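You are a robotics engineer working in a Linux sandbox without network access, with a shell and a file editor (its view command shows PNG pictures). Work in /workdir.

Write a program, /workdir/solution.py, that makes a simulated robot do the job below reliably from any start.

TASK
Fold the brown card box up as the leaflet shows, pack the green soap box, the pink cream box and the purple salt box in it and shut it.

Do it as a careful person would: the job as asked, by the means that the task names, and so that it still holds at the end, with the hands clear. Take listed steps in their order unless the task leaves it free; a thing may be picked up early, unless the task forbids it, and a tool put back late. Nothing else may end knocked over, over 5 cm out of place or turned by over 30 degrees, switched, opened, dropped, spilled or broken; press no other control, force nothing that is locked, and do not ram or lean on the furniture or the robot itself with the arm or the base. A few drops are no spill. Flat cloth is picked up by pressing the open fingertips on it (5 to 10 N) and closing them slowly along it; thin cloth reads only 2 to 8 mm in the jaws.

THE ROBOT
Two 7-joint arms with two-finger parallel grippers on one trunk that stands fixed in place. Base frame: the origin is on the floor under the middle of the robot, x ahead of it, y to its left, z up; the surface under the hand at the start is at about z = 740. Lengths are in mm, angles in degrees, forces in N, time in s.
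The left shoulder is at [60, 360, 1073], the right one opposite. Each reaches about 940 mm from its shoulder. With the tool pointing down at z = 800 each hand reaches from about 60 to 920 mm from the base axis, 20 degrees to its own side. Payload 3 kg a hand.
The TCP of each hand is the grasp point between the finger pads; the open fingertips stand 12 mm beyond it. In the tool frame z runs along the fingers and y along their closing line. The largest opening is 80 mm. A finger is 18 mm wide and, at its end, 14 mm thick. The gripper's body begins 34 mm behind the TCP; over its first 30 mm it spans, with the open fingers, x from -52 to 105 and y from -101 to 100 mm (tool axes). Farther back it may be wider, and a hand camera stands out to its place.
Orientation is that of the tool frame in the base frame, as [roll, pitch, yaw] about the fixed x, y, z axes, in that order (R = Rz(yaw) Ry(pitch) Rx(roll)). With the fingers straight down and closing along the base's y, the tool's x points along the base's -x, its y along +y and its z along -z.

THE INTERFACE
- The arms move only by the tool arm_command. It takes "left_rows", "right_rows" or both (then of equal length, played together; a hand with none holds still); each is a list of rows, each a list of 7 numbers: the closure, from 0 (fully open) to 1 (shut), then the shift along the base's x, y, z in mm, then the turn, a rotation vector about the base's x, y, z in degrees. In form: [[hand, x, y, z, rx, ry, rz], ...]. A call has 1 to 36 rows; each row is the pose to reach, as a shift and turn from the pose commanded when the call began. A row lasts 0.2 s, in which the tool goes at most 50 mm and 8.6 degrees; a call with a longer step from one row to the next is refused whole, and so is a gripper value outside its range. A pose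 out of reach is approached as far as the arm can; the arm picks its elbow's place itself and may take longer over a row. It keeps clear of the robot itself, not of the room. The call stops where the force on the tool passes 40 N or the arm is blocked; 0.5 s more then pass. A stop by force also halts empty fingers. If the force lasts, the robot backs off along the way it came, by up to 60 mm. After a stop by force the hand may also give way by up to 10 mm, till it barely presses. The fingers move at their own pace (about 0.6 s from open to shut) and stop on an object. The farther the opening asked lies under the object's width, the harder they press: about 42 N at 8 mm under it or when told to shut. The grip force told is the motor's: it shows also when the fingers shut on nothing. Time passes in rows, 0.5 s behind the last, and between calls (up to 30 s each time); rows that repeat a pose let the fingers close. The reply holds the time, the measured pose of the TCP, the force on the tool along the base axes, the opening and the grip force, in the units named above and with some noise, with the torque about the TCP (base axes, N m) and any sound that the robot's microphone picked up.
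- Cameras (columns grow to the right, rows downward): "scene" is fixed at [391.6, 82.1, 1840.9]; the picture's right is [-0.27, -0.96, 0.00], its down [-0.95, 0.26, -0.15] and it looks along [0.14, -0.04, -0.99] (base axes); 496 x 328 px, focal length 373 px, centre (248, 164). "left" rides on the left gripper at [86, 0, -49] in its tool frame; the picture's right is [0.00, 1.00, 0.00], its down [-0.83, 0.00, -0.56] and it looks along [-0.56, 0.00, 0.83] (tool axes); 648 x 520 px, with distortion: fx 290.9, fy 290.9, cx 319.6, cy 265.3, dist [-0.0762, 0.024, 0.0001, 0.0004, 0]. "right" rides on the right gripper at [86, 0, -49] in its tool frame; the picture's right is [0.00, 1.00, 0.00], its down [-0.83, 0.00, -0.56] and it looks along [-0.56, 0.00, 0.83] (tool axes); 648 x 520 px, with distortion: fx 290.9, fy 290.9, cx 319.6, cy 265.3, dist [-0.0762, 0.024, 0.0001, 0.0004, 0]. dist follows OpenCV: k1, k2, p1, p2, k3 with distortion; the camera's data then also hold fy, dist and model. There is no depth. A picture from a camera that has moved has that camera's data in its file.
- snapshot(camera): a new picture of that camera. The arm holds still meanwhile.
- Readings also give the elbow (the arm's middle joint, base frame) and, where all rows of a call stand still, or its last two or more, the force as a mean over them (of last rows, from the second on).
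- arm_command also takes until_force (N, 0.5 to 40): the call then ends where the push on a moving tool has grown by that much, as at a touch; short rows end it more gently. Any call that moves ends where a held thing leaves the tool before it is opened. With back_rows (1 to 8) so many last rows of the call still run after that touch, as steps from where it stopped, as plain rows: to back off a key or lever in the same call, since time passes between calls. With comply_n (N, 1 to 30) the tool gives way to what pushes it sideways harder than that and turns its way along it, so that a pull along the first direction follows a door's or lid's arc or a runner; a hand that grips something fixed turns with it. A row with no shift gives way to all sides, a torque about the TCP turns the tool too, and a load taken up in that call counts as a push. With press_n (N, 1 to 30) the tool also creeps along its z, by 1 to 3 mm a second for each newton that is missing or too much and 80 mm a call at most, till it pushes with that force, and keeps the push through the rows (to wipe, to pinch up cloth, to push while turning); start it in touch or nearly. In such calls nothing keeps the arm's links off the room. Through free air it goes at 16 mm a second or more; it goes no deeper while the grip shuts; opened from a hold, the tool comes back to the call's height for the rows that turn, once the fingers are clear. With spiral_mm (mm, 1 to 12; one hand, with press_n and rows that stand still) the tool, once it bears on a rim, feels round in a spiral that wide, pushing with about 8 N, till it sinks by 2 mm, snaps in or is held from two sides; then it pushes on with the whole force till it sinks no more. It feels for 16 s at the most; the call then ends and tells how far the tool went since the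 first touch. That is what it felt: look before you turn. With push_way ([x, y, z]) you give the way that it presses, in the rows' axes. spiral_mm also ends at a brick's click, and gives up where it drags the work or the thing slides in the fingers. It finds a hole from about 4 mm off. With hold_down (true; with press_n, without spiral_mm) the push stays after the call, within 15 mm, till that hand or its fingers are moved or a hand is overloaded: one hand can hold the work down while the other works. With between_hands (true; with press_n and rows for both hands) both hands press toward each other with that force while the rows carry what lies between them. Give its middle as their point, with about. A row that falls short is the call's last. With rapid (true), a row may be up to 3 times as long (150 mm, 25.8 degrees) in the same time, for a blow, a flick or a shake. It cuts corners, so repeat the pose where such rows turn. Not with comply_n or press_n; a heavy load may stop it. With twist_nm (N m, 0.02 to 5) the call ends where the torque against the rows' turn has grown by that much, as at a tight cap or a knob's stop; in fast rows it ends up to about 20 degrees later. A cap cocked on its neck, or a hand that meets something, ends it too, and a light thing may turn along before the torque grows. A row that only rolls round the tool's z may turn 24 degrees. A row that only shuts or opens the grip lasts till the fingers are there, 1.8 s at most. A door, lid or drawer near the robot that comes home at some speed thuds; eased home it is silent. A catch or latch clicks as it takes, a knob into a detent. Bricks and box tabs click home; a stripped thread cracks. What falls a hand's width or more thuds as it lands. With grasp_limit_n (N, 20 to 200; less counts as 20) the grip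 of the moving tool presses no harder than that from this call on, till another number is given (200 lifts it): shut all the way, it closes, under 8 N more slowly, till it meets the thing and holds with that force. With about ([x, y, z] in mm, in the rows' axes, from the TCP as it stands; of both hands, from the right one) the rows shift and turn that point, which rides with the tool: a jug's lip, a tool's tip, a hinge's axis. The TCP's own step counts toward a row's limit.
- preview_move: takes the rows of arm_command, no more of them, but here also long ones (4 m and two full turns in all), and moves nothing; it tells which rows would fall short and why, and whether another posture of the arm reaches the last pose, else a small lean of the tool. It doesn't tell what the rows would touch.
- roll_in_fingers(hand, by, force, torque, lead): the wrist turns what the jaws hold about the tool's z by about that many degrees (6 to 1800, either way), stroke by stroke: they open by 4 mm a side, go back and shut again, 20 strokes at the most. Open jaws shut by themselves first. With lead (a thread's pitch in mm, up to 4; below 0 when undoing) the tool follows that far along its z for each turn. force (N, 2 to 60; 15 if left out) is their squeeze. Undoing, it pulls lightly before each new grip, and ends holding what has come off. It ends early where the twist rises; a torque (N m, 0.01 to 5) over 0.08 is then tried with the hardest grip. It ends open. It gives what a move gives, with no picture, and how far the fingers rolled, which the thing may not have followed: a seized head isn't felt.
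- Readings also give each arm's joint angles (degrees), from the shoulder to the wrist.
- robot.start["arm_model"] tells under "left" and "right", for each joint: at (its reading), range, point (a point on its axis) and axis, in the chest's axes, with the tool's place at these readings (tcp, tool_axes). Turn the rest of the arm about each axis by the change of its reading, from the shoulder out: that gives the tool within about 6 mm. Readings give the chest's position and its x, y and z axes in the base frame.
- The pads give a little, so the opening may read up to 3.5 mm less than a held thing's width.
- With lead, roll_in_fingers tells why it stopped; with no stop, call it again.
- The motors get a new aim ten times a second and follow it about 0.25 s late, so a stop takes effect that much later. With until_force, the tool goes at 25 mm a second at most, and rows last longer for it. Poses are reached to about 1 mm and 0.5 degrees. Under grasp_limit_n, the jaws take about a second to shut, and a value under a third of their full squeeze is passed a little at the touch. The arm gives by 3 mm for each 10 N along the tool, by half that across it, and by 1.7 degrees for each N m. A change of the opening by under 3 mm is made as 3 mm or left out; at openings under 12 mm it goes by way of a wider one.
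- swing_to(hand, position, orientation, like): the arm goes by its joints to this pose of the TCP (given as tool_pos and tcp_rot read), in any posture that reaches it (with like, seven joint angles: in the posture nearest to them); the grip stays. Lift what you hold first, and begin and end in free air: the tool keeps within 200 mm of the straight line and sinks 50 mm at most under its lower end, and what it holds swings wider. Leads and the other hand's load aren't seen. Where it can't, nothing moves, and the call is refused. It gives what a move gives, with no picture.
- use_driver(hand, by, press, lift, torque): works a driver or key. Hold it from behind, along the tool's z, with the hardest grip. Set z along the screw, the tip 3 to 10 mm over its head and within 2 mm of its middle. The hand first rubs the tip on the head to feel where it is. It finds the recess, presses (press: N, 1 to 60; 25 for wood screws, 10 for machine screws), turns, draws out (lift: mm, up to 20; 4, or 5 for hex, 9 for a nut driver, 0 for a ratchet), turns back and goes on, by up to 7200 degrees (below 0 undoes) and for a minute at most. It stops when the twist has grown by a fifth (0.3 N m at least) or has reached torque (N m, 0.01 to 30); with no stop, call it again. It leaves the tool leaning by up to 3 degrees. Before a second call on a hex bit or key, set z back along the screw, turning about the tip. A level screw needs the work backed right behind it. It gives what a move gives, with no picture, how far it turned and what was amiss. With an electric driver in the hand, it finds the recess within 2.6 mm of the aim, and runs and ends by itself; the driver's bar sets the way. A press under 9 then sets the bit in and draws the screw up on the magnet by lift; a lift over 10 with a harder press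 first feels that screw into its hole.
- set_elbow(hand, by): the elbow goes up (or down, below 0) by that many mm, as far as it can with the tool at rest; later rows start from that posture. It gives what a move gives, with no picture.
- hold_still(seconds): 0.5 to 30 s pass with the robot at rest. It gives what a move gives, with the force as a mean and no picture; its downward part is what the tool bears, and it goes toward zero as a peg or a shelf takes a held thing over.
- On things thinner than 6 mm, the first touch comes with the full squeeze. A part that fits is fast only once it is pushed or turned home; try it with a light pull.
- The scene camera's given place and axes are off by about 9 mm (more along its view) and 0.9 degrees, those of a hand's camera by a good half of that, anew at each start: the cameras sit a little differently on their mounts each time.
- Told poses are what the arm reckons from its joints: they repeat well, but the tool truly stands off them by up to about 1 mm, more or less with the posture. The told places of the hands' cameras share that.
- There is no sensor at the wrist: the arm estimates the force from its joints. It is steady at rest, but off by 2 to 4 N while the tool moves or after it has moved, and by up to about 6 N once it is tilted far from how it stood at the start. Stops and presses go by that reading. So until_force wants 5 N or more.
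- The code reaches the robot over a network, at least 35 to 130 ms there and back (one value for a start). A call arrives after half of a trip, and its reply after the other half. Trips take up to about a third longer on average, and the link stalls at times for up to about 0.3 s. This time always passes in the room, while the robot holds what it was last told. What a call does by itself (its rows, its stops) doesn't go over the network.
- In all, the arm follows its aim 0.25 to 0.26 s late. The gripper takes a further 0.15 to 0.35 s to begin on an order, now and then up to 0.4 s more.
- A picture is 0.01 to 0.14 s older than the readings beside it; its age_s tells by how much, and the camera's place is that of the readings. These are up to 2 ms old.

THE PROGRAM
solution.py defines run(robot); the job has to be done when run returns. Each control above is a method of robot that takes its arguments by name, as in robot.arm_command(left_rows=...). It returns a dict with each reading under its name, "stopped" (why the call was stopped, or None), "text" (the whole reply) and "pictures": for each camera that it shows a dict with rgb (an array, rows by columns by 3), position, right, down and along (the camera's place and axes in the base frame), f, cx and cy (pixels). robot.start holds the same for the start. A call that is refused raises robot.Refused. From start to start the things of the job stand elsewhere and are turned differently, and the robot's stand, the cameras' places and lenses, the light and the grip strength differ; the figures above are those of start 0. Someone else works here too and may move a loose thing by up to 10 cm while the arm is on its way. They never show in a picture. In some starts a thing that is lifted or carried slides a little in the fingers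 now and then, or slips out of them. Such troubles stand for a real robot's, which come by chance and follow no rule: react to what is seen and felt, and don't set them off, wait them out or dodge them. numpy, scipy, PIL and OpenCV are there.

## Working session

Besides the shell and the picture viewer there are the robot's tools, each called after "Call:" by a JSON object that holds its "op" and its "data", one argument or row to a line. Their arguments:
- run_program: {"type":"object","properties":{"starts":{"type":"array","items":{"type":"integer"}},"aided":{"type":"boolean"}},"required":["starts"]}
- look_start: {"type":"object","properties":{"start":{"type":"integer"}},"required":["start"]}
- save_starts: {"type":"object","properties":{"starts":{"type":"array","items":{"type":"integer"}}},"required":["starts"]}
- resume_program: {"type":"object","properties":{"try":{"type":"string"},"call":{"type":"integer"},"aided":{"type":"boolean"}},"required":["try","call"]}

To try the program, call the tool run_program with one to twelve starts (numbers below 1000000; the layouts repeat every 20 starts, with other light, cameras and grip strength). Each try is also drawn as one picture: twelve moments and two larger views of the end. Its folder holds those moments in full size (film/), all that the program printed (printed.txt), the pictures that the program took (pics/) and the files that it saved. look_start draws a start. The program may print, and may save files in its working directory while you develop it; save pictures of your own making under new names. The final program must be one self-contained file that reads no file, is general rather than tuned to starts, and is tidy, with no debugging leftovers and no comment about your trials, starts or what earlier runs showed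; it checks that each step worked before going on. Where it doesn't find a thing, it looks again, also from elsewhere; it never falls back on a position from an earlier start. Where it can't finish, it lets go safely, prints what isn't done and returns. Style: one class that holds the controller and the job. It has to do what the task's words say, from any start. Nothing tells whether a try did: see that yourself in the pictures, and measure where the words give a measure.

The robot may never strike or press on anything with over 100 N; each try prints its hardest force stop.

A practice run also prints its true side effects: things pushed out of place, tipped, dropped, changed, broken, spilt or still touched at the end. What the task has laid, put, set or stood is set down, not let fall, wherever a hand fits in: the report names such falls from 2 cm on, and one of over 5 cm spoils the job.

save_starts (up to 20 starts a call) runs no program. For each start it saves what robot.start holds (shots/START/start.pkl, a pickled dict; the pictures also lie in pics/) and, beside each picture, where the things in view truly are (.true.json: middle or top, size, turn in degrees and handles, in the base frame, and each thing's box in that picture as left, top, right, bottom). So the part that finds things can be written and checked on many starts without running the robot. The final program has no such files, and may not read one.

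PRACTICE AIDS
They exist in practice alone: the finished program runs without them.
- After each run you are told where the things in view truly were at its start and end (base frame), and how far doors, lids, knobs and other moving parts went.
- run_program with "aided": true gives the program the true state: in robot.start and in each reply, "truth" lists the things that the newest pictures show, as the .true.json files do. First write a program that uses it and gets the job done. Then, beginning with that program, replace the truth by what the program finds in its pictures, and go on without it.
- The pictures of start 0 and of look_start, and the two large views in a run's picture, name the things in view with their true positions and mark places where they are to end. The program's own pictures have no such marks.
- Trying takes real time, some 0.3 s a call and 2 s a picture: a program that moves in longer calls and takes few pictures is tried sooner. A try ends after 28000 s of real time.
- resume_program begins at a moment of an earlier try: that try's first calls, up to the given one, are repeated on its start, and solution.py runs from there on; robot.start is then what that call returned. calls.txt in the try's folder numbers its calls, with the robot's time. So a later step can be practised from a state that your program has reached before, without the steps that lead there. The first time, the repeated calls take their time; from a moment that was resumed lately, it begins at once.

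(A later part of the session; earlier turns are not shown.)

View /workdir/view/a.png

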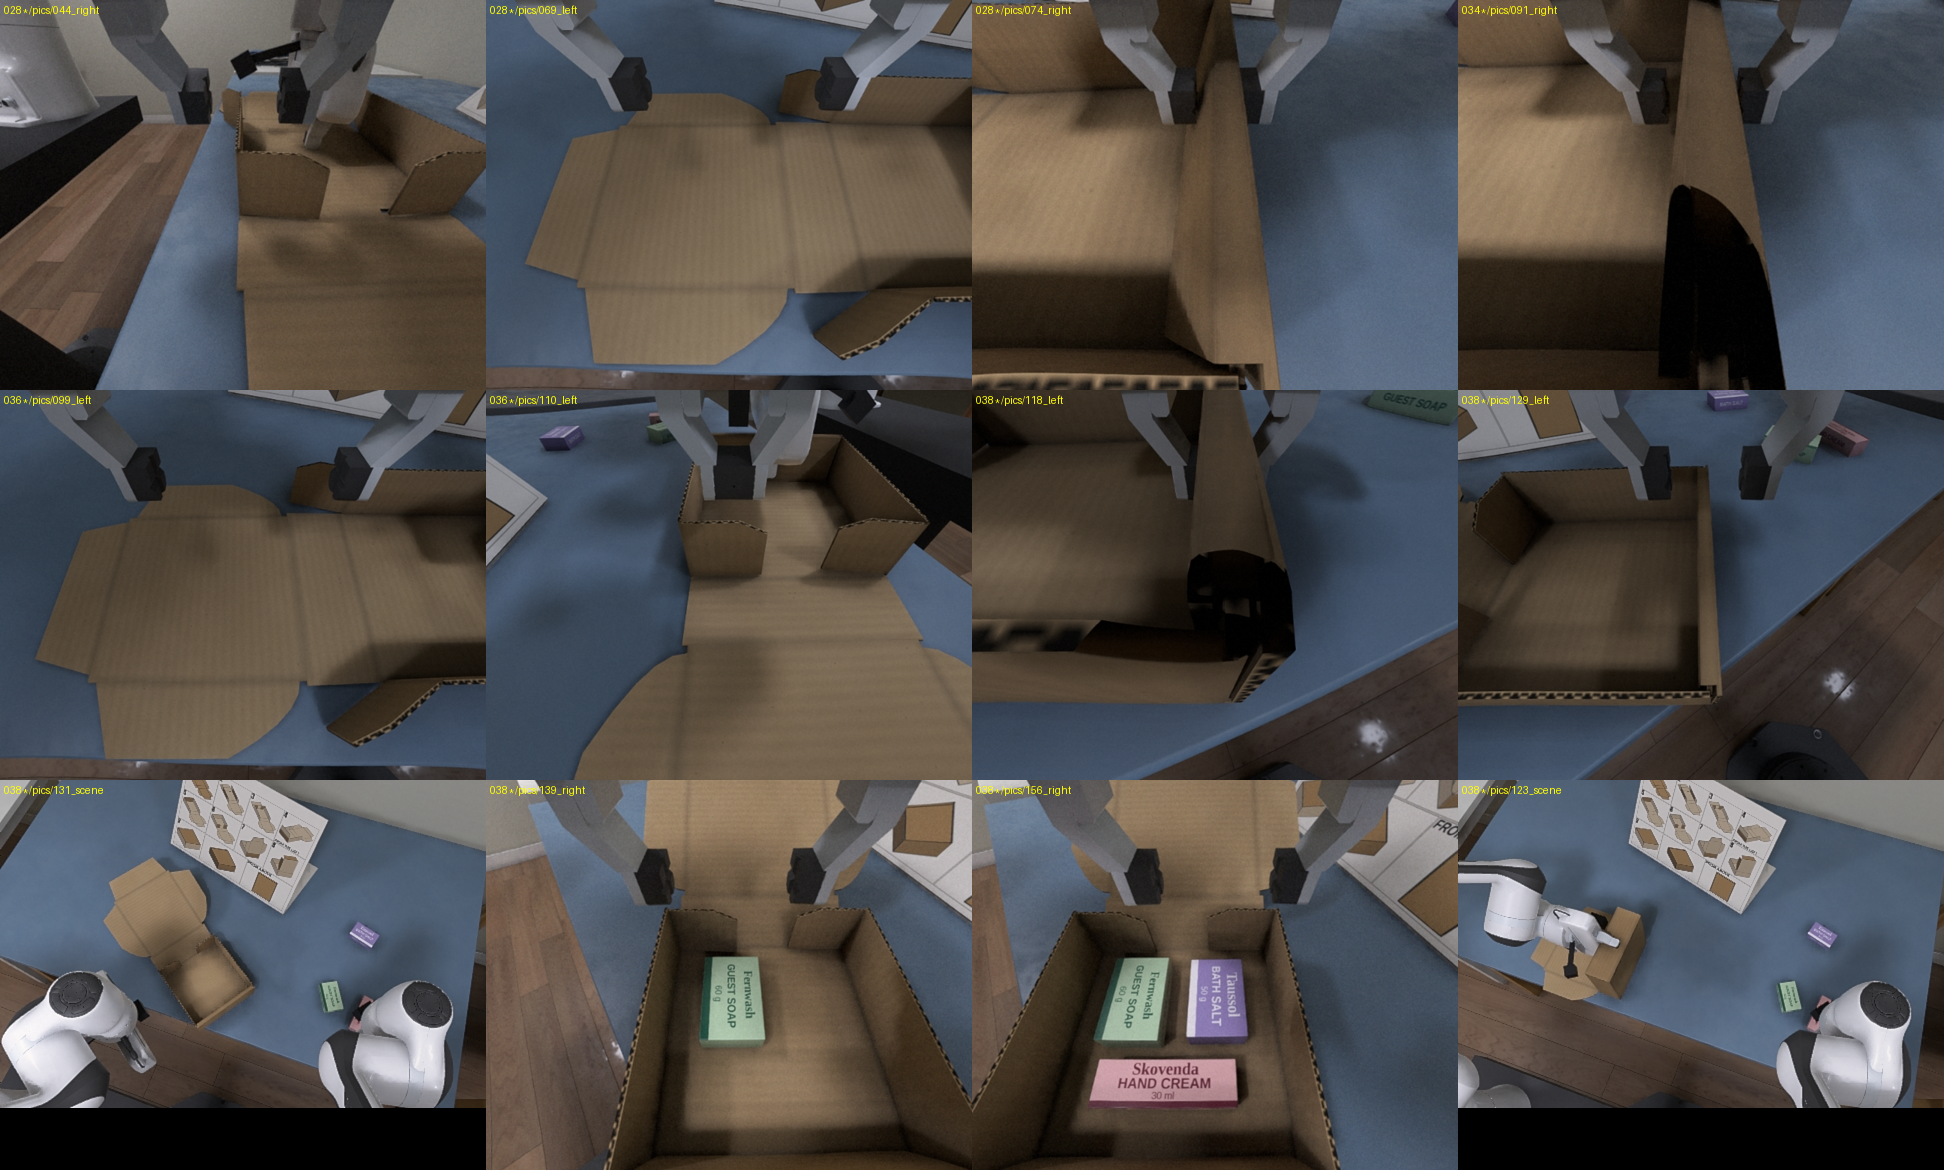

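```bash
cd /workdir; for r in 028 034 035 036; do echo == $r; cat runs/$r*/printed.txt | grep -v "^track\|^frame" | cut -c1-170 | head -52; done
```

```text
== 028
--- earL (call 26)
[61] in: R -42.8,-106.0,26.0 F 0.9,-0.6,-0.3  LFE=79 
[63] along: R -88.1,-50.5,30.4 F 1.1,-0.6,0.4  LS=92 LFE=149 box=523,143,741 y1 t0 
[67] out: R -97.8,-116.4,89.1 F 0.2,1.1,0.0  LS=89 LFE=82 box=524,142,741 y1 t0 
[67] ears: L 1.1,84.3,4.0 F -0.7,0.3,20.7 R -97.8,-116.4,89.1 F 0.2,1.1,0.0  
--- front1 (call 33)
[74] table: R 0.0,-217.6,0.2 F -0.4,0.8,0.5  stopped in row 5 
[75] up: L -0.2,84.3,3.9 F -2.6,6.5,22.4 R -0.2,-217.6,0.2 F -0.4,0.9,0.1  
[77] lift: L -0.0,84.3,3.9 F -2.2,6.5,21.8 R 0.1,-198.6,49.3 F -2.0,-3.5,0.8  FW=13 WT=12 IW=11 
[79] lift: L 0.1,84.3,3.9 F -2.1,6.2,22.1 R 0.7,-146.7,104.1 F 0.3,-3.1,3.0  LS=87 LFE=84 FW=47 WT=16 IW=14 
[81] off: L 0.1,84.2,3.9 F -2.3,5.8,22.3 R 0.5,-219.5,7.0 F -0.4,1.3,-0.2  LFE=82 FW=16 WT=1 IW=-1 
--- front2 (call 40)
[83] curl: L 0.1,84.4,4.0 F -1.1,6.7,21.4 R 0.3,-187.4,56.1 F 0.1,-1.6,0.7  FW=31 WT=6 IW=3 box=525,142,741 y1 t0 
[84] curl: L 0.1,84.3,4.0 F -2.4,4.5,21.9 R 0.5,-136.7,85.5 F -0.2,-1.0,0.8  LS=85 RS=84 LFE=84 RFE=84 FW=55 WT=12 IW=9 
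[86] push: L 0.1,84.3,4.0 F -2.4,3.5,22.6 R 0.6,-97.0,69.7 F 2.2,0.0,2.2  RS=83 LFE=89 RFE=89 FW=86 WT=5 IW=2 
[86] push: L 0.1,84.3,4.0 F -2.0,4.1,22.1 R 0.4,-92.0,69.3 F 1.0,-1.0,2.6  FW=90 
[89] held: L 0.1,84.2,4.0 F -1.9,4.1,22.0 R 0.5,-92.1,69.1 F 0.9,-0.5,2.0  
--- roll (call 45)
[92] roll: L -0.0,84.3,4.0 F -2.2,3.6,22.4 R -0.1,-91.3,103.6 F 0.7,0.1,-1.3  LS=84 WT=6 IW=3 
[93] roll: L -0.0,84.3,4.0 F -1.5,3.1,21.7 R 0.8,-80.2,99.0 F -0.0,-0.9,4.6  LFE=91 RFE=91 WT=14 IW=10 
[94] roll: L -0.0,84.3,4.0 F -2.3,3.3,23.5 R 0.7,-60.5,81.8 F 0.3,-1.0,4.9  LFE=97 RFE=95 FW=91 WT=44 IW=14 
[96] roll: L -0.0,84.3,4.0 F -1.7,3.6,21.7 R 0.9,-57.6,70.0 F 1.3,2.4,8.4  LFE=94 FW=89 WT=63 IW=22 
[97] away: L -2.3,200.1,112.3 F 0.9,-1.0,1.7 R 0.7,-58.2,68.3 F 0.9,1.4,6.7  RS=84 RFE=94 WT=66 box=525,142,741 y2 t0 
--- tuck (call 51)
[98] tuck: R 0.7,-75.2,48.7 F -0.4,0.1,7.3  LS=86 RS=86 LFE=96 RFE=96 FW=91 IW=42 box=525,145,741 y2 t0 
[100] tuck: R 0.6,-78.3,39.4 F 0.9,2.3,6.5  LS=90 RS=90 LFE=90 RFE=90 FW=88 WT=97 box=525,144,741 y2 t0 
[102] shut: R 1.4,-83.3,35.9 F -1.9,5.7,11.3  WT=96 IW=66 box=524,143,741 y2 t0 
17.0 21.2
--- end (call 57)
== 034
--- seat (call 67)
[120] pinch: R 0.2,-85.3,17.2 F -0.3,0.6,0.4  
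11.8 2.4 [89.7, 69.7, 107.1]
[122] palm: R 1.5,-84.4,16.7 F -3.9,-4.9,15.7  box=525,144,741 y2 t0 
11.8 2.7 [89.7, 69.9, 106.9]
[124] pinch: R 0.6,-84.5,17.1 F -0.2,-0.1,0.3  
11.5 4.3 [89.7, 69.7, 107.1]
[125] palm: R 1.5,-84.0,16.7 F -2.5,-3.8,15.7  box=526,145,741 y2 t0 
11.8 4.9 [89.7, 69.8, 107.0]
[128] pinch: R 0.7,-85.2,17.2 F 0.0,0.5,-0.3  IW=108 box=526,144,742 y2 t0 
10.7 8.1 [89.8, 69.6, 108.3]
[129] palm: R 1.3,-84.5,16.8 F -3.4,-3.8,16.1  box=526,145,741 y2 t0 
10.7 8.1 [89.8, 69.6, 108.3]
[131] pinch: R 0.3,-84.6,17.1 F -0.7,0.4,0.7  WT=72 box=526,146,742 y2 t0 
9.2 10.6 [89.9, 71.7, 108.4]
[132] palm: R 0.9,-83.9,15.9 F -5.5,-2.2,15.7  WT=80 IW=100 box=527,146,742 y2 t0  heard: click, click
9.2 10.7 [89.7, 80.2, 100.2]
15.5 0.0 [89.6, 79.9, 99.3]
[136] shut: R 0.4,-85.2,16.0 F -0.2,0.3,0.8  box=526,145,742 y2 t0 
9.2 23.8 [89.7, 80.6, 99.7]
12.2 0.0 [89.6, 80.3, 98.9]
[139] shut: R 0.4,-85.1,17.1 F 0.4,0.1,3.3  
9.2 23.6 [89.7, 81.0, 99.4]
12.2 0.1 [89.6, 80.6, 98.6]
[143] above: R -0.0,-85.6,65.2 F -0.3,0.7,1.0  IW=99 
[144] top: R 0.6,-83.8,61.2 F -8.1,-2.9,25.8  FW=90 WT=86 IW=93 box=527,145,741 y2 t0 
0.0 17.6 [90.5, 86.4, 92.9]
--- end (call 82)
== 035
--- seat (call 67)
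[121] seat gap 10.0 12.3N: R 0.9,-86.0,17.0 F -6.0,-5.2,19.8  WT=69 IW=110 box=525,144,741 y2 t0 
[124] seat gap 9.2 12.0N: R 0.9,-84.9,15.7 F -4.7,-4.0,18.2  WT=80 IW=100 box=525,145,742 y2 t0  heard: click, click
[127] home gap 15.5 0.0N: R 1.5,-83.2,14.6 F -4.0,-0.8,23.0  FW=90 WT=88 IW=91 box=525,145,741 y2 t0 
[129] grip gap 9.2 23.5N: R 0.5,-85.8,15.2 F 0.5,1.1,0.9  box=525,145,742 y2 t0 
--- shift (call 73)
[130] moved: L 16.7,226.1,112.3 F 0.3,-0.4,1.3 R 1.7,-88.1,15.9 F 0.6,-0.1,0.2  box=500,115,742 y0 t0 
[131] pressed: L 16.5,226.1,112.5 F 0.4,-0.5,1.2 R 2.1,-87.8,15.1 F -4.1,-4.1,15.7  box=501,116,742 y0 t0 
--- bearL (call 75)
[139] !!: L -56.8,126.6,20.9 F 0.4,1.6,3.1 R 1.9,-88.3,14.9 F 1.0,-1.3,1.2  LBE=46 box=502,115,742 y0 t0 stopped in row 7  stops so far: 1, the hardest at 40 N
stopped in row 7 (left hand): the force on the tool passed its limit at 40 N (the readings are from after the stop); the commanded pose is now the measured one
== 036
--- shift (call 73)
[131] moved: L -61.5,218.2,112.3 F 0.7,-0.3,1.4 R 1.4,-88.7,15.3 F -0.6,0.6,0.2  box=500,115,742 y-20 t0 
[132] pressed: L -61.8,218.0,112.5 F 0.8,-0.4,1.3 R 1.8,-87.7,14.9 F -2.9,-5.2,16.0  box=501,115,741 y-20 t0 
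--- bearL (call 75)
[138] in: L -56.2,57.5,28.9 F 2.5,2.2,2.3 R 1.6,-87.9,14.7 F -2.3,-2.4,13.3  LBE=168 box=501,116,741 y-20 t0 
[143] out: L -55.6,115.3,93.4 F 1.6,0.6,2.1 R 1.9,-87.7,14.8 F -1.9,-2.7,14.9  LBE=95 
--- bearR (call 78)
[148] in: L 52.3,56.8,28.9 F -1.3,1.5,3.5 R 1.6,-88.2,14.8 F -2.4,-2.1,15.2  RS=90 RBE=161 box=502,116,741 y-20 t0 
[153] out: L 52.1,114.7,92.9 F 1.0,-0.2,0.5 R 1.7,-88.1,14.8 F -2.0,-1.7,13.1  RBE=91 
[153] ears: L 52.1,114.7,92.9 F 1.0,-0.2,0.5 R 1.7,-88.1,14.8 F -2.0,-1.7,13.1  
--- back (call 82)
[158] tipped: L -1.1,418.8,182.9 F 2.6,0.7,1.3 R 1.6,-95.8,35.4 F 0.5,1.5,-1.0  BW=-4 LID=-2 box=498,105,804 y-20 t27 
[161] under: L -0.3,279.2,135.7 F 1.3,1.4,1.7 R 0.9,-98.2,33.0 F -1.0,-1.7,-2.8  FW=90 IW=93 LID=63 FL=11 box=495,105,762 y-19 t4  the left forearm leant on something, up
[163] down: L -0.9,254.5,133.7 F -1.5,1.9,4.2 R 2.2,-87.4,17.2 F -2.5,-4.2,15.1  LID=66 box=501,117,741 y-19 t0  the left forearm leant on something, up to 4 N
[166] push: L -1.3,144.2,120.7 F -4.8,15.0,17.9 R 2.2,-87.2,17.1 F -1.7,-3.2,14.4  BW=8 LID=96 box=502,117,741 y-19 t0 
[167] push: L 0.1,102.4,112.0 F 0.9,16.5,5.9 R 2.3,-88.9,16.9 F -3.1,-8.2,16.1  BW=10 LID=126 FL=-4 box=502,115,741 y-20 t0 
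[173] !!: L -1.3,122.4,120.1 F -0.9,0.1,4.0 R 2.7,-87.7,16.8 F -0.8,1.0,-0.5  BW=3 LID=116 box=503,116,742 y-19 t0 stopped in row 3  stops so far: 1, the hardest at 40 N
stopped in row 3 (left hand): the force on the tool passed its limit at 40 N (the readings are from after the stop); the commanded pose is now the measured one
```

```bash
cd /workdir && ls && wc -l dev/*.py src/*.py tools/*.py
```

```text
dev
pics
runs
shots
solution.py
src
start0
tools
view
    8 dev/build.py
   17 dev/e1.py
   13 dev/e2.py
   15 dev/e3.py
   16 dev/e4.py
    9 dev/e5.py
  113 dev/j1.py
  154 dev/j2.py
  120 dev/lib.py
   17 dev/s1.py
   70 src/a_head.py
  198 src/c_vision.py
   18 tools/arms.py
   82 tools/clear.py
   17 tools/colors.py
   17 tools/geo.py
   21 tools/ik.py
   26 tools/layouts.py
   13 tools/rectall.py
   15 tools/sheet.py
   17 tools/survey.py
   22 tools/t1.py
   26 tools/vt.py
 1024 total
```

```bash
cd /workdir && cat dev/lib.py && cat dev/j1.py
```

```text
import numpy as np, json, time
from scipy.spatial.transform import Rotation as Rot
H=('left','right')
def V(*a): return np.array(a,float)
def sind(a): return np.sin(np.radians(a))
def cosd(a): return np.cos(np.radians(a))
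def Rz(a): return Rot.from_euler('z',a,degrees=True)
def rot(a): return Rot.from_euler('xyz',[a[2]+180,a[1],a[0]],degrees=True)   # a = heading, tilt, roll
SHORT={'left side':'LS','right side':'RS','left front ear':'LFE','right front ear':'RFE','left back ear':'LBE','right back ear':'RBE','front wall':'FW','wall top':'WT','inner wall':'IW','back wall':'BW','lid':'LID','left lid wing':'LW','right lid wing':'RW','lid flap':'FL'}
class Count:
    def __init__(s,r): s._r=r; s.n=0; s.start=r.start
    def __getattr__(s,k):
        def f(**a):
            s.n+=1; o=getattr(s._r,k)(**a)
            if 'left_joint angles' in o: open('joints.txt','a').write(json.dumps([s.n,o['t'],o['left_joint angles'],o['right_joint angles']])+'\n')
            return o
        return f
class C:
    def __init__(s,robot):
        s.r=Count(robot); s.o=robot.start; s.T={}; s.off={h:(0,0,12) for h in H}
        s.q={'left':V(0,0,0,105,0,0),'right':V(0,0,0,255,0,0)};s.g={}
        for h in H: s.sync(h); s.g[h]=min(1,max(0,round(1-s.o[h+'_finger_gap']/80,2)))
        s.truth(s.o); s.bo=V(0,0,0); s.yaw=0; s.bR=Rz(0)
    def truth(s,o):
        s.fresh=set()
        for t in o.get('truth') or []: s.T[t['name']]=t; s.fresh.add(t['name'])
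    def frame(s,x=None,y=None,yaw=None):
        if x is None:
            b=s.T['brown card box']; A=[(0,0)]; B=[b['centre'][:2]]
            for k,q in {'left side':(-86.5,0),'right side':(86.5,0),'front wall':(0,-91.5),'back wall':(0,91.5)}.items():
                if 'brown card box '+k in s.fresh: A.append(q); B.append(s.T['brown card box '+k]['pivot'][:2])
            A=V(*A)@[1,1j]; B=V(*B)@[1,1j]
            z=((B-B.mean())*np.conj(A-A.mean())).sum()+8000*np.exp(1j*np.radians(b['yaw'])); z/=abs(z); o=B.mean()-z*A.mean()
            x,y,yaw=o.real,o.imag,np.degrees(np.angle(z)); print('frame',round(x,1),round(y,1),round(yaw,2))
        s.bo=V(x,y,740); s.yaw=yaw; s.bR=Rz(yaw)
    def attach(s,h):
        q=s.meas(h); s.att=(h,s.tip(h),q[3]-s.yaw)
    def track(s):
        h,p,a=s.att; q=s.meas(h); s.yaw=q[3]-a; s.bR=Rz(s.yaw); s.bo=q[:3]+rot(q[3:]).apply((0,0,12))-s.bR.apply(p); s.bo[2]=740
        k=(s.bo.copy(),s.yaw,s.bR); print('track',s.bo[:2].round(1),round(s.yaw,2),end=' '); s.frame(); s.bo,s.yaw,s.bR=k
    def meas(s,h):
        r,p,y=s.o[h+'_tcp_rot']; y+=360*round((s.q[h][3]-y)/360)
        return V(*s.o[h+'_tool_pos'],y,p,r%360-180)
    def sync(s,h): s.q[h]=s.meas(h)
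    def W(s,p,a,off=(0,0,12)):
        a=V(*a,0,0)[:3]+[s.yaw,0,0]
        return V(*(s.bo+s.bR.apply(p)-rot(a).apply(off)),*a)
    def tip(s,h,off=(0,0,12)):
        q=s.meas(h); return s.bR.inv().apply(q[:3]+rot(q[3:]).apply(off)-s.bo)
    def force(s,h): return s.bR.inv().apply(s.o[h+'_ft_force'])
    def ang(s,k):
        return s.T['brown card box '+{v:n for n,v in SHORT.items()}[k]]['now']
    def angles(s):
        seen=s.__dict__.setdefault('seen',{}); a=''
        for k,v in SHORT.items():
            if 'brown card box '+k in s.fresh:
                n=s.T['brown card box '+k]['now']
                if abs(n-seen.get(v,0))>0.9: a+=f' {v}={n:.0f}'; seen[v]=n
        b=s.T.get('brown card box')
        k=f" box={b['centre'][0]:.0f},{b['centre'][1]:.0f},{b['centre'][2]:.0f} y{b['yaw']:.0f} t{b['tilt']}"
        if k!=seen.get('box'): a+=k; seen['box']=k
        return a
    def log(s,tag,hs=H):
        f=lambda v:','.join(f'{x:.1f}' for x in v)
        if isinstance(hs,str): hs=[hs]
        print(f"[{s.o['t']:.0f}] {tag}:",' '.join(f"{h[0].upper()} {f(s.tip(h,s.off[h]))} F {f(s.force(h))}" for h in hs),s.angles(),(s.o['stopped'] or '')[:17], *[l for l in s.o['text'].split('\n') if not l.replace('left','right').startswith(('t:','chest','stopped','right_tool','right_tcp','right_ft','right_mean','right_wrist','right_finger_gap','right_grip_f','right_joint','right_elbow','right joints'))])
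    def snap(s,cam):
        o=s.r.snapshot(camera=cam); s.truth(o); return o['pictures'][cam]
    def wait(s,t=0.5): s.o=s.r.hold_still(seconds=t); s.truth(s.o)
    def move(s,left=None,right=None,step=40,turn=7,**kw):
        "each: list of q or (q,g) world waypoints"
        ways={h:[t if isinstance(t,tuple) else (t,None) for t in w] for h,w in (('left',left),('right',right)) if w is not None}
        n=max(len(w) for w in ways.values()); rows={h:[] for h in ways}
        cur={h:(s.q[h],s.g[h]) for h in ways}
        for i in range(n):
            seg={}
            for h,w in ways.items():
                q,g=w[min(i,len(w)-1)]; seg[h]=(q-cur[h][0],cur[h][1] if g is None else g)
            m=max(int(max(np.linalg.norm(d[:3])/step,np.linalg.norm(d[3:])/turn)-1e-6)+1 for d,g in seg.values())
            for h,(d,g) in seg.items():
                rows[h]+=[(cur[h][0]+d*k/m,g) for k in range(1,m+1)]; cur[h]=rows[h][-1]
        N=len(next(iter(rows.values()))); i=0
        while i<N:
            j=i+1
            while j<N and j-i<36 and all(np.abs(rows[h][j][0]-s.q[h])[3:].sum()<150 for h in ways): j+=1
            a={h+'_rows':[[float(g),*map(float,(q-s.q[h])[:3]),*map(float,(rot(q[3:])*rot(s.q[h][3:]).inv()).as_rotvec(degrees=True))] for q,g in rows[h][i:j]] for h in ways}
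            s.o=s.r.arm_command(**a,**kw); s.truth(s.o)
            for h in ways: s.q[h],s.g[h]=rows[h][j-1]
            short='out of reach' in s.o['text']
            if s.o['stopped'] or short:
                for h in ways: s.sync(h)
                if short or not kw.get('until_force') and 'grasp_limit_n' not in kw or 'limit' in s.o['stopped']:
                    s.log('!!'); print(s.o['text'].split('\n')[-1]); raise SystemExit
                break
            i=j
        return s.o
    def go(s,h,*pts,**kw):
        off=s.off[h]=kw.pop('off',s.off[h])
        return s.move(**{h:[(s.W(t[0],t[1],off),t[2] if len(t)>2 else None) for t in pts]},**kw)
    def rel(s,h,d,**kw):
        return s.move(**{h:[s.q[h]+V(*s.bR.apply(d),0,0,0)]},**kw)
def run(robot):
    import pickle
    c=C(robot); marks={}
    if RESUME:
        st=pickle.loads(bytes.fromhex(RESUME[1])); c.r.n=st.pop('n'); c.__dict__.update(st); c.truth(robot.start); c.wait()
        for h in H:
            if np.linalg.norm(c.meas(h)[:3]-c.q[h][:3])>15: c.sync(h); print('resynced',h)
    on=not RESUME
    try:
        for f in STEPS+[None]:
            name=f.__name__ if f else 'end'
            if RESUME and name==RESUME[0]: on=True
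            if not on: continue
            marks[name]=pickle.loads(pickle.dumps({**{k:v for k,v in c.__dict__.items() if k!='r'},'n':c.r.n}))
            marks[name]['o']={k:v for k,v in c.o.items() if k not in('pictures','truth')}
            pickle.dump(marks,open('marks.pkl','wb'))
            print(f'--- {name} (call {c.r.n})')
            if f: f(c)
    except SystemExit: pass
HL=(180,-8,0)
def hold(c):
    c.snap('scene'); c.frame()
    c.move(left=[(c.W((0,85,120),HL),0),c.W((0,85,12),HL)],right=[(c.W((-110,-160,200),(270,0,0)),0),c.W((-110,-72,60),(270,0,0))])
    c.go('left',((0,85,-2),HL),step=3,until_force=6); c.log('touch')
    c.rel('left',(0,0,-8),step=4); c.log('press')
    c.snap('right'); c.frame()
def cmd(c,h):
    return c.bR.inv().apply(c.q[h][:3]+rot(c.q[h][3:]).apply(c.off[h])-c.bo), tuple(c.q[h][3:]-[c.yaw,0,0])
def settle(c,h,o,p,R,bias):
    "folder h down to the table at p, holder o pressing again"
    c.go(h,((*p,20),R),((*p,4),R))
    c.go(h,((*p,-3),R),step=1.5,until_force=5); c.log('table',h)
    w={h:[c.q[h]+V(0,0,0.4,0,0,0)]}
    if c.o['stopped']:
        c.sync(o); f=c.force(o)[2]; d=(24-f)/2.6
        w[o]=[c.q[o]+V(*c.bR.apply(V(-0.25*d,0,-d)+bias),0,0,0)]
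    c.move(**w,step=4); c.log('up')
    return cmd(c,h)[0][2]
def side(c,s,pre=7):
    if s<0: c.attach('left')
    c.track()
    R=(270,0,s*1.5); off=(0,s*14,12); Y=-72; x=(86.5)
    c.go('right',((s*150,Y,85),R,1),off=off)
    z=settle(c,'right','left',(s*148,Y),R,V(s,0,0)); r=58.5-pre; c.track()
    arc=lambda t:((s*(x+r*cosd(t)),Y,z+58*sind(t)-0.1*t),R)
    c.go('right',((s*145,Y,z),R),((s*(x+r),Y,z-(1.0 if s>0 else -0.5)),R),arc(0.1),*[arc(t) for t in (3,8,15,25,35,45,55)],step=10); c.log('lift'); c.track()
    R2=(270,10,0)
    def arc(t):
        if t<=90: return ((s*(x+54*cosd(t)+1.5*sind(t)),Y,58.5*sind(t)-11),R2)
        return ((s*(x+48.5*cosd(t)+1.5*sind(t)),Y,1.5+48.5*sind(t)-1.5*cosd(t)),R2)
    c.go('right',((s*150,Y,38),R),((s*150,Y,4),R2),((s*139,Y,5),R2),*[arc(t) for t in (22,30,40,50,62,75,90,105,120,135)],((s*45,Y,17),R2),step=20); c.log('over')
    c.wait(5); c.log('held')
    c.go('right',*[arc(t) for t in (135,120,105,90)],((s*108,Y,50),R2),((s*108,Y,85),R2)); c.log('back')
def sideL(c): side(c,-1)
def sideR(c): side(c,1)
def ear(c,s):
    c.track()
    R=(270,12,-20*s); g=1-30/80; z=26
    c.go('right',((s*126,-128,95),R,g),((s*126,-128,z),R),off=(0,s*29,12),step=25)
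    c.go('right',*[((s*(88-46*sind(b)),-97-46*cosd(b),z),R) for b in (-30,-10,10,30,50,65,80)]); c.log('in','right')
    R=(270,20,0)
    c.go('right',((s*98,-99,z+2),R),((s*98,-89,z+3),R),((s*89,-84,z+4),R),((s*88,-50,z+5),R),off=(0,-s*15,12),step=20); c.log('along','right')
    c.wait(1.5)
    c.go('right',((s*88.5,-88,z+4),R),((s*93,-104,z+8),R),((s*98,-115,90),R),step=25); c.log('out','right')
def earR(c): ear(c,1)
def earL(c): ear(c,-1); c.snap('right'); c.snap('scene'); c.log('ears')
STEPS=[hold,sideL,sideR,earR,earL]
def front1(c):
    c.track()
    R=(180,0,1.5); off=(0,14,12)
    c.go('right',((-50,-200,110),(270,0,0),1),((0,-217,100),R),off=off)
    z=settle(c,'right','left',(0,-216.5),R,V(0,-1,0)); r=122-6; c.track()
    arc=lambda t:((0,-91.5-r*cosd(t),z+r*sind(t)),R)
    c.go('right',((0,-213.5,z),R),((0,-209,z),R),*[arc(t) for t in (2,5,10,17,25)],step=15); c.log('lift')
    c.go('right',*[arc(t) for t in (33,42,52,62)],step=15); c.log('lift')
    c.go('right',((0,-185,110),R),((0,-220,70),R),((0,-220,7),R),step=25); c.log('off')
def front2(c):
    c.track(); g=0.5
    c.go('right',((0,-209,8),(180,0,0)),((0,-205,24),(180,0,0)),((0,-198,40),(180,0,-3)),((0,-187,55),(180,0,-8)),step=20); c.log('curl')
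    c.go('right',((0,-161,77),(180,0,-15),g),((0,-137,85),(180,0,-25)),off=(0,34,12),step=10); c.log('curl')
    R=(180,0,-30)
    c.go('right',((0,-115,78),R),((0,-97,69),R),step=15); c.log('push')
    c.go('right',((0,-92,69),R),step=15); c.log('push')
    c.wait(2); c.log('held')
def roll(c):
    c.track(); g=42; R=(180,0,-35)
    def M(fw,psi,s,rho=35):
        H3=V(-91.5-58*cosd(fw),1.5+58*sind(fw))+6.8*V(-cosd(fw+psi*0.6),sind(fw+psi*0.6)); f=fw+psi
        k=1.5+7*abs(sind(f-180+rho))
        return ((0,*(H3+s*V(-cosd(f),sind(f))+k*V(-sind(f),-cosd(f)))),R)
    c.go('right',((0,-115,72),(180,0,-30)),((0,-138,98),R,1-g/80),step=15)
    c.go('right',M(66,12,41),M(73,22,41),M(78,35,40),off=(0,g/2+7,12),step=12); c.log('roll')
    c.go('right',M(78,50,39),step=12); c.log('roll')
    c.go('right',M(79,62,38),((0,-60,80),R),step=12); c.log('roll')
    c.go('right',((0,-59,66),R),step=6); c.log('roll')
    c.sync('left'); c.go('left',((0,85,12),HL),((0,200,120),HL)); c.log('away')
def tuck(c):
    c.snap('left')
    def Q(psi,s,rho):
        H3=V(-91.5,59.5)+6.8*V(sind(psi*0.55),cosd(psi*0.55)); q=H3+s*V(sind(psi),cosd(psi))+1.5*V(-cosd(psi),sind(psi))
        g=(q[0]+93.5)/cosd(rho); m=q-g/2*V(cosd(rho),sind(rho))
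        return ((0,*m),(180,0,-rho),1-g/80)
    c.go('right',Q(105,27,30),Q(115,28,22),off=(0,0,12),step=8); c.log('tuck','right')
    c.go('right',Q(125,29,15),Q(135,29,8),Q(145,30,0),step=8); c.log('tuck','right')
    c.go('right',Q(155,30,0),Q(165,30,0),*[((0,-88,29),(180,0,0),1-6/80)]*4); c.log('shut','right'); print(c.o['right_finger_gap'],c.o['right_grip_force'])
    c.snap('left'); c.snap('right')
STEPS+=[front1,front2,roll,tuck]
def click(c):
    R=(180,0,0); G=lambda:print(c.o['right_finger_gap'],c.o['right_grip_force'])
    c.go('right',*[((0,-83,37),R,1-20/80)]*3,*[((0,-79,37),R,1-30/80)]*3,((0,-79,16),R),step=8); c.log('low','right'); G()
    c.go('right',*[((0,-86,16),R,1)]*6); c.log('shut','right'); G()
    for i in range(6):
        g=c.o['right_finger_gap']
        if g<10.5: break
        c.go('right',*[((0,-87,16),R,1-(g+1)/80)]*3); c.log('ease','right'); G()
        c.go('right',*[((0,-87,16),R,1)]*4); c.log('shut','right'); G()
    print([k for k in c.o if not k.startswith(('left','right'))])
    c.go('right',*[((0,-85,16),R,1-30/80)]*4); c.log('ease','right'); G()
    c.snap('right'); c.log('seen')
STEPS+=[click]
def seat(c):
    R=(180,0,0); G=lambda:print(c.o['right_finger_gap'],c.o['right_grip_force'],[c.ang(k) for k in ('FW','WT','IW')])
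    for g in (11,10,9,7):
        c.go('right',*[((0,-85,17),R,1-15/80)]*2,*[((0,-85,17),R,1-g/80)]*5); c.log('pinch','right'); G()
        c.go('right',((0,-85,9),R),((0,-85,9),R),step=4); c.log('palm','right'); G()
    c.go('right',((0,-85,17),R),*[((0,-85,17),R,1-15/80)]*3);G()
    for i in range(2):
        c.go('right',*[((0,-85,16),R,1)]*6,grasp_limit_n=200); c.log('shut','right'); G()
        c.go('right',*[((0,-85,17),R,1-12.5/80)]*3);G()
    c.go('right',*[((0,-85,17),R,1-30/80)]*3,((0,-85,90),R),((0,-86,70),R,1),((0,-86,70),R,1),((0,-86,66),R,1)); c.log('above','right')
    c.go('right',((0,-86,48),R),step=3); c.log('top','right'); G()
STEPS+=[seat]
```

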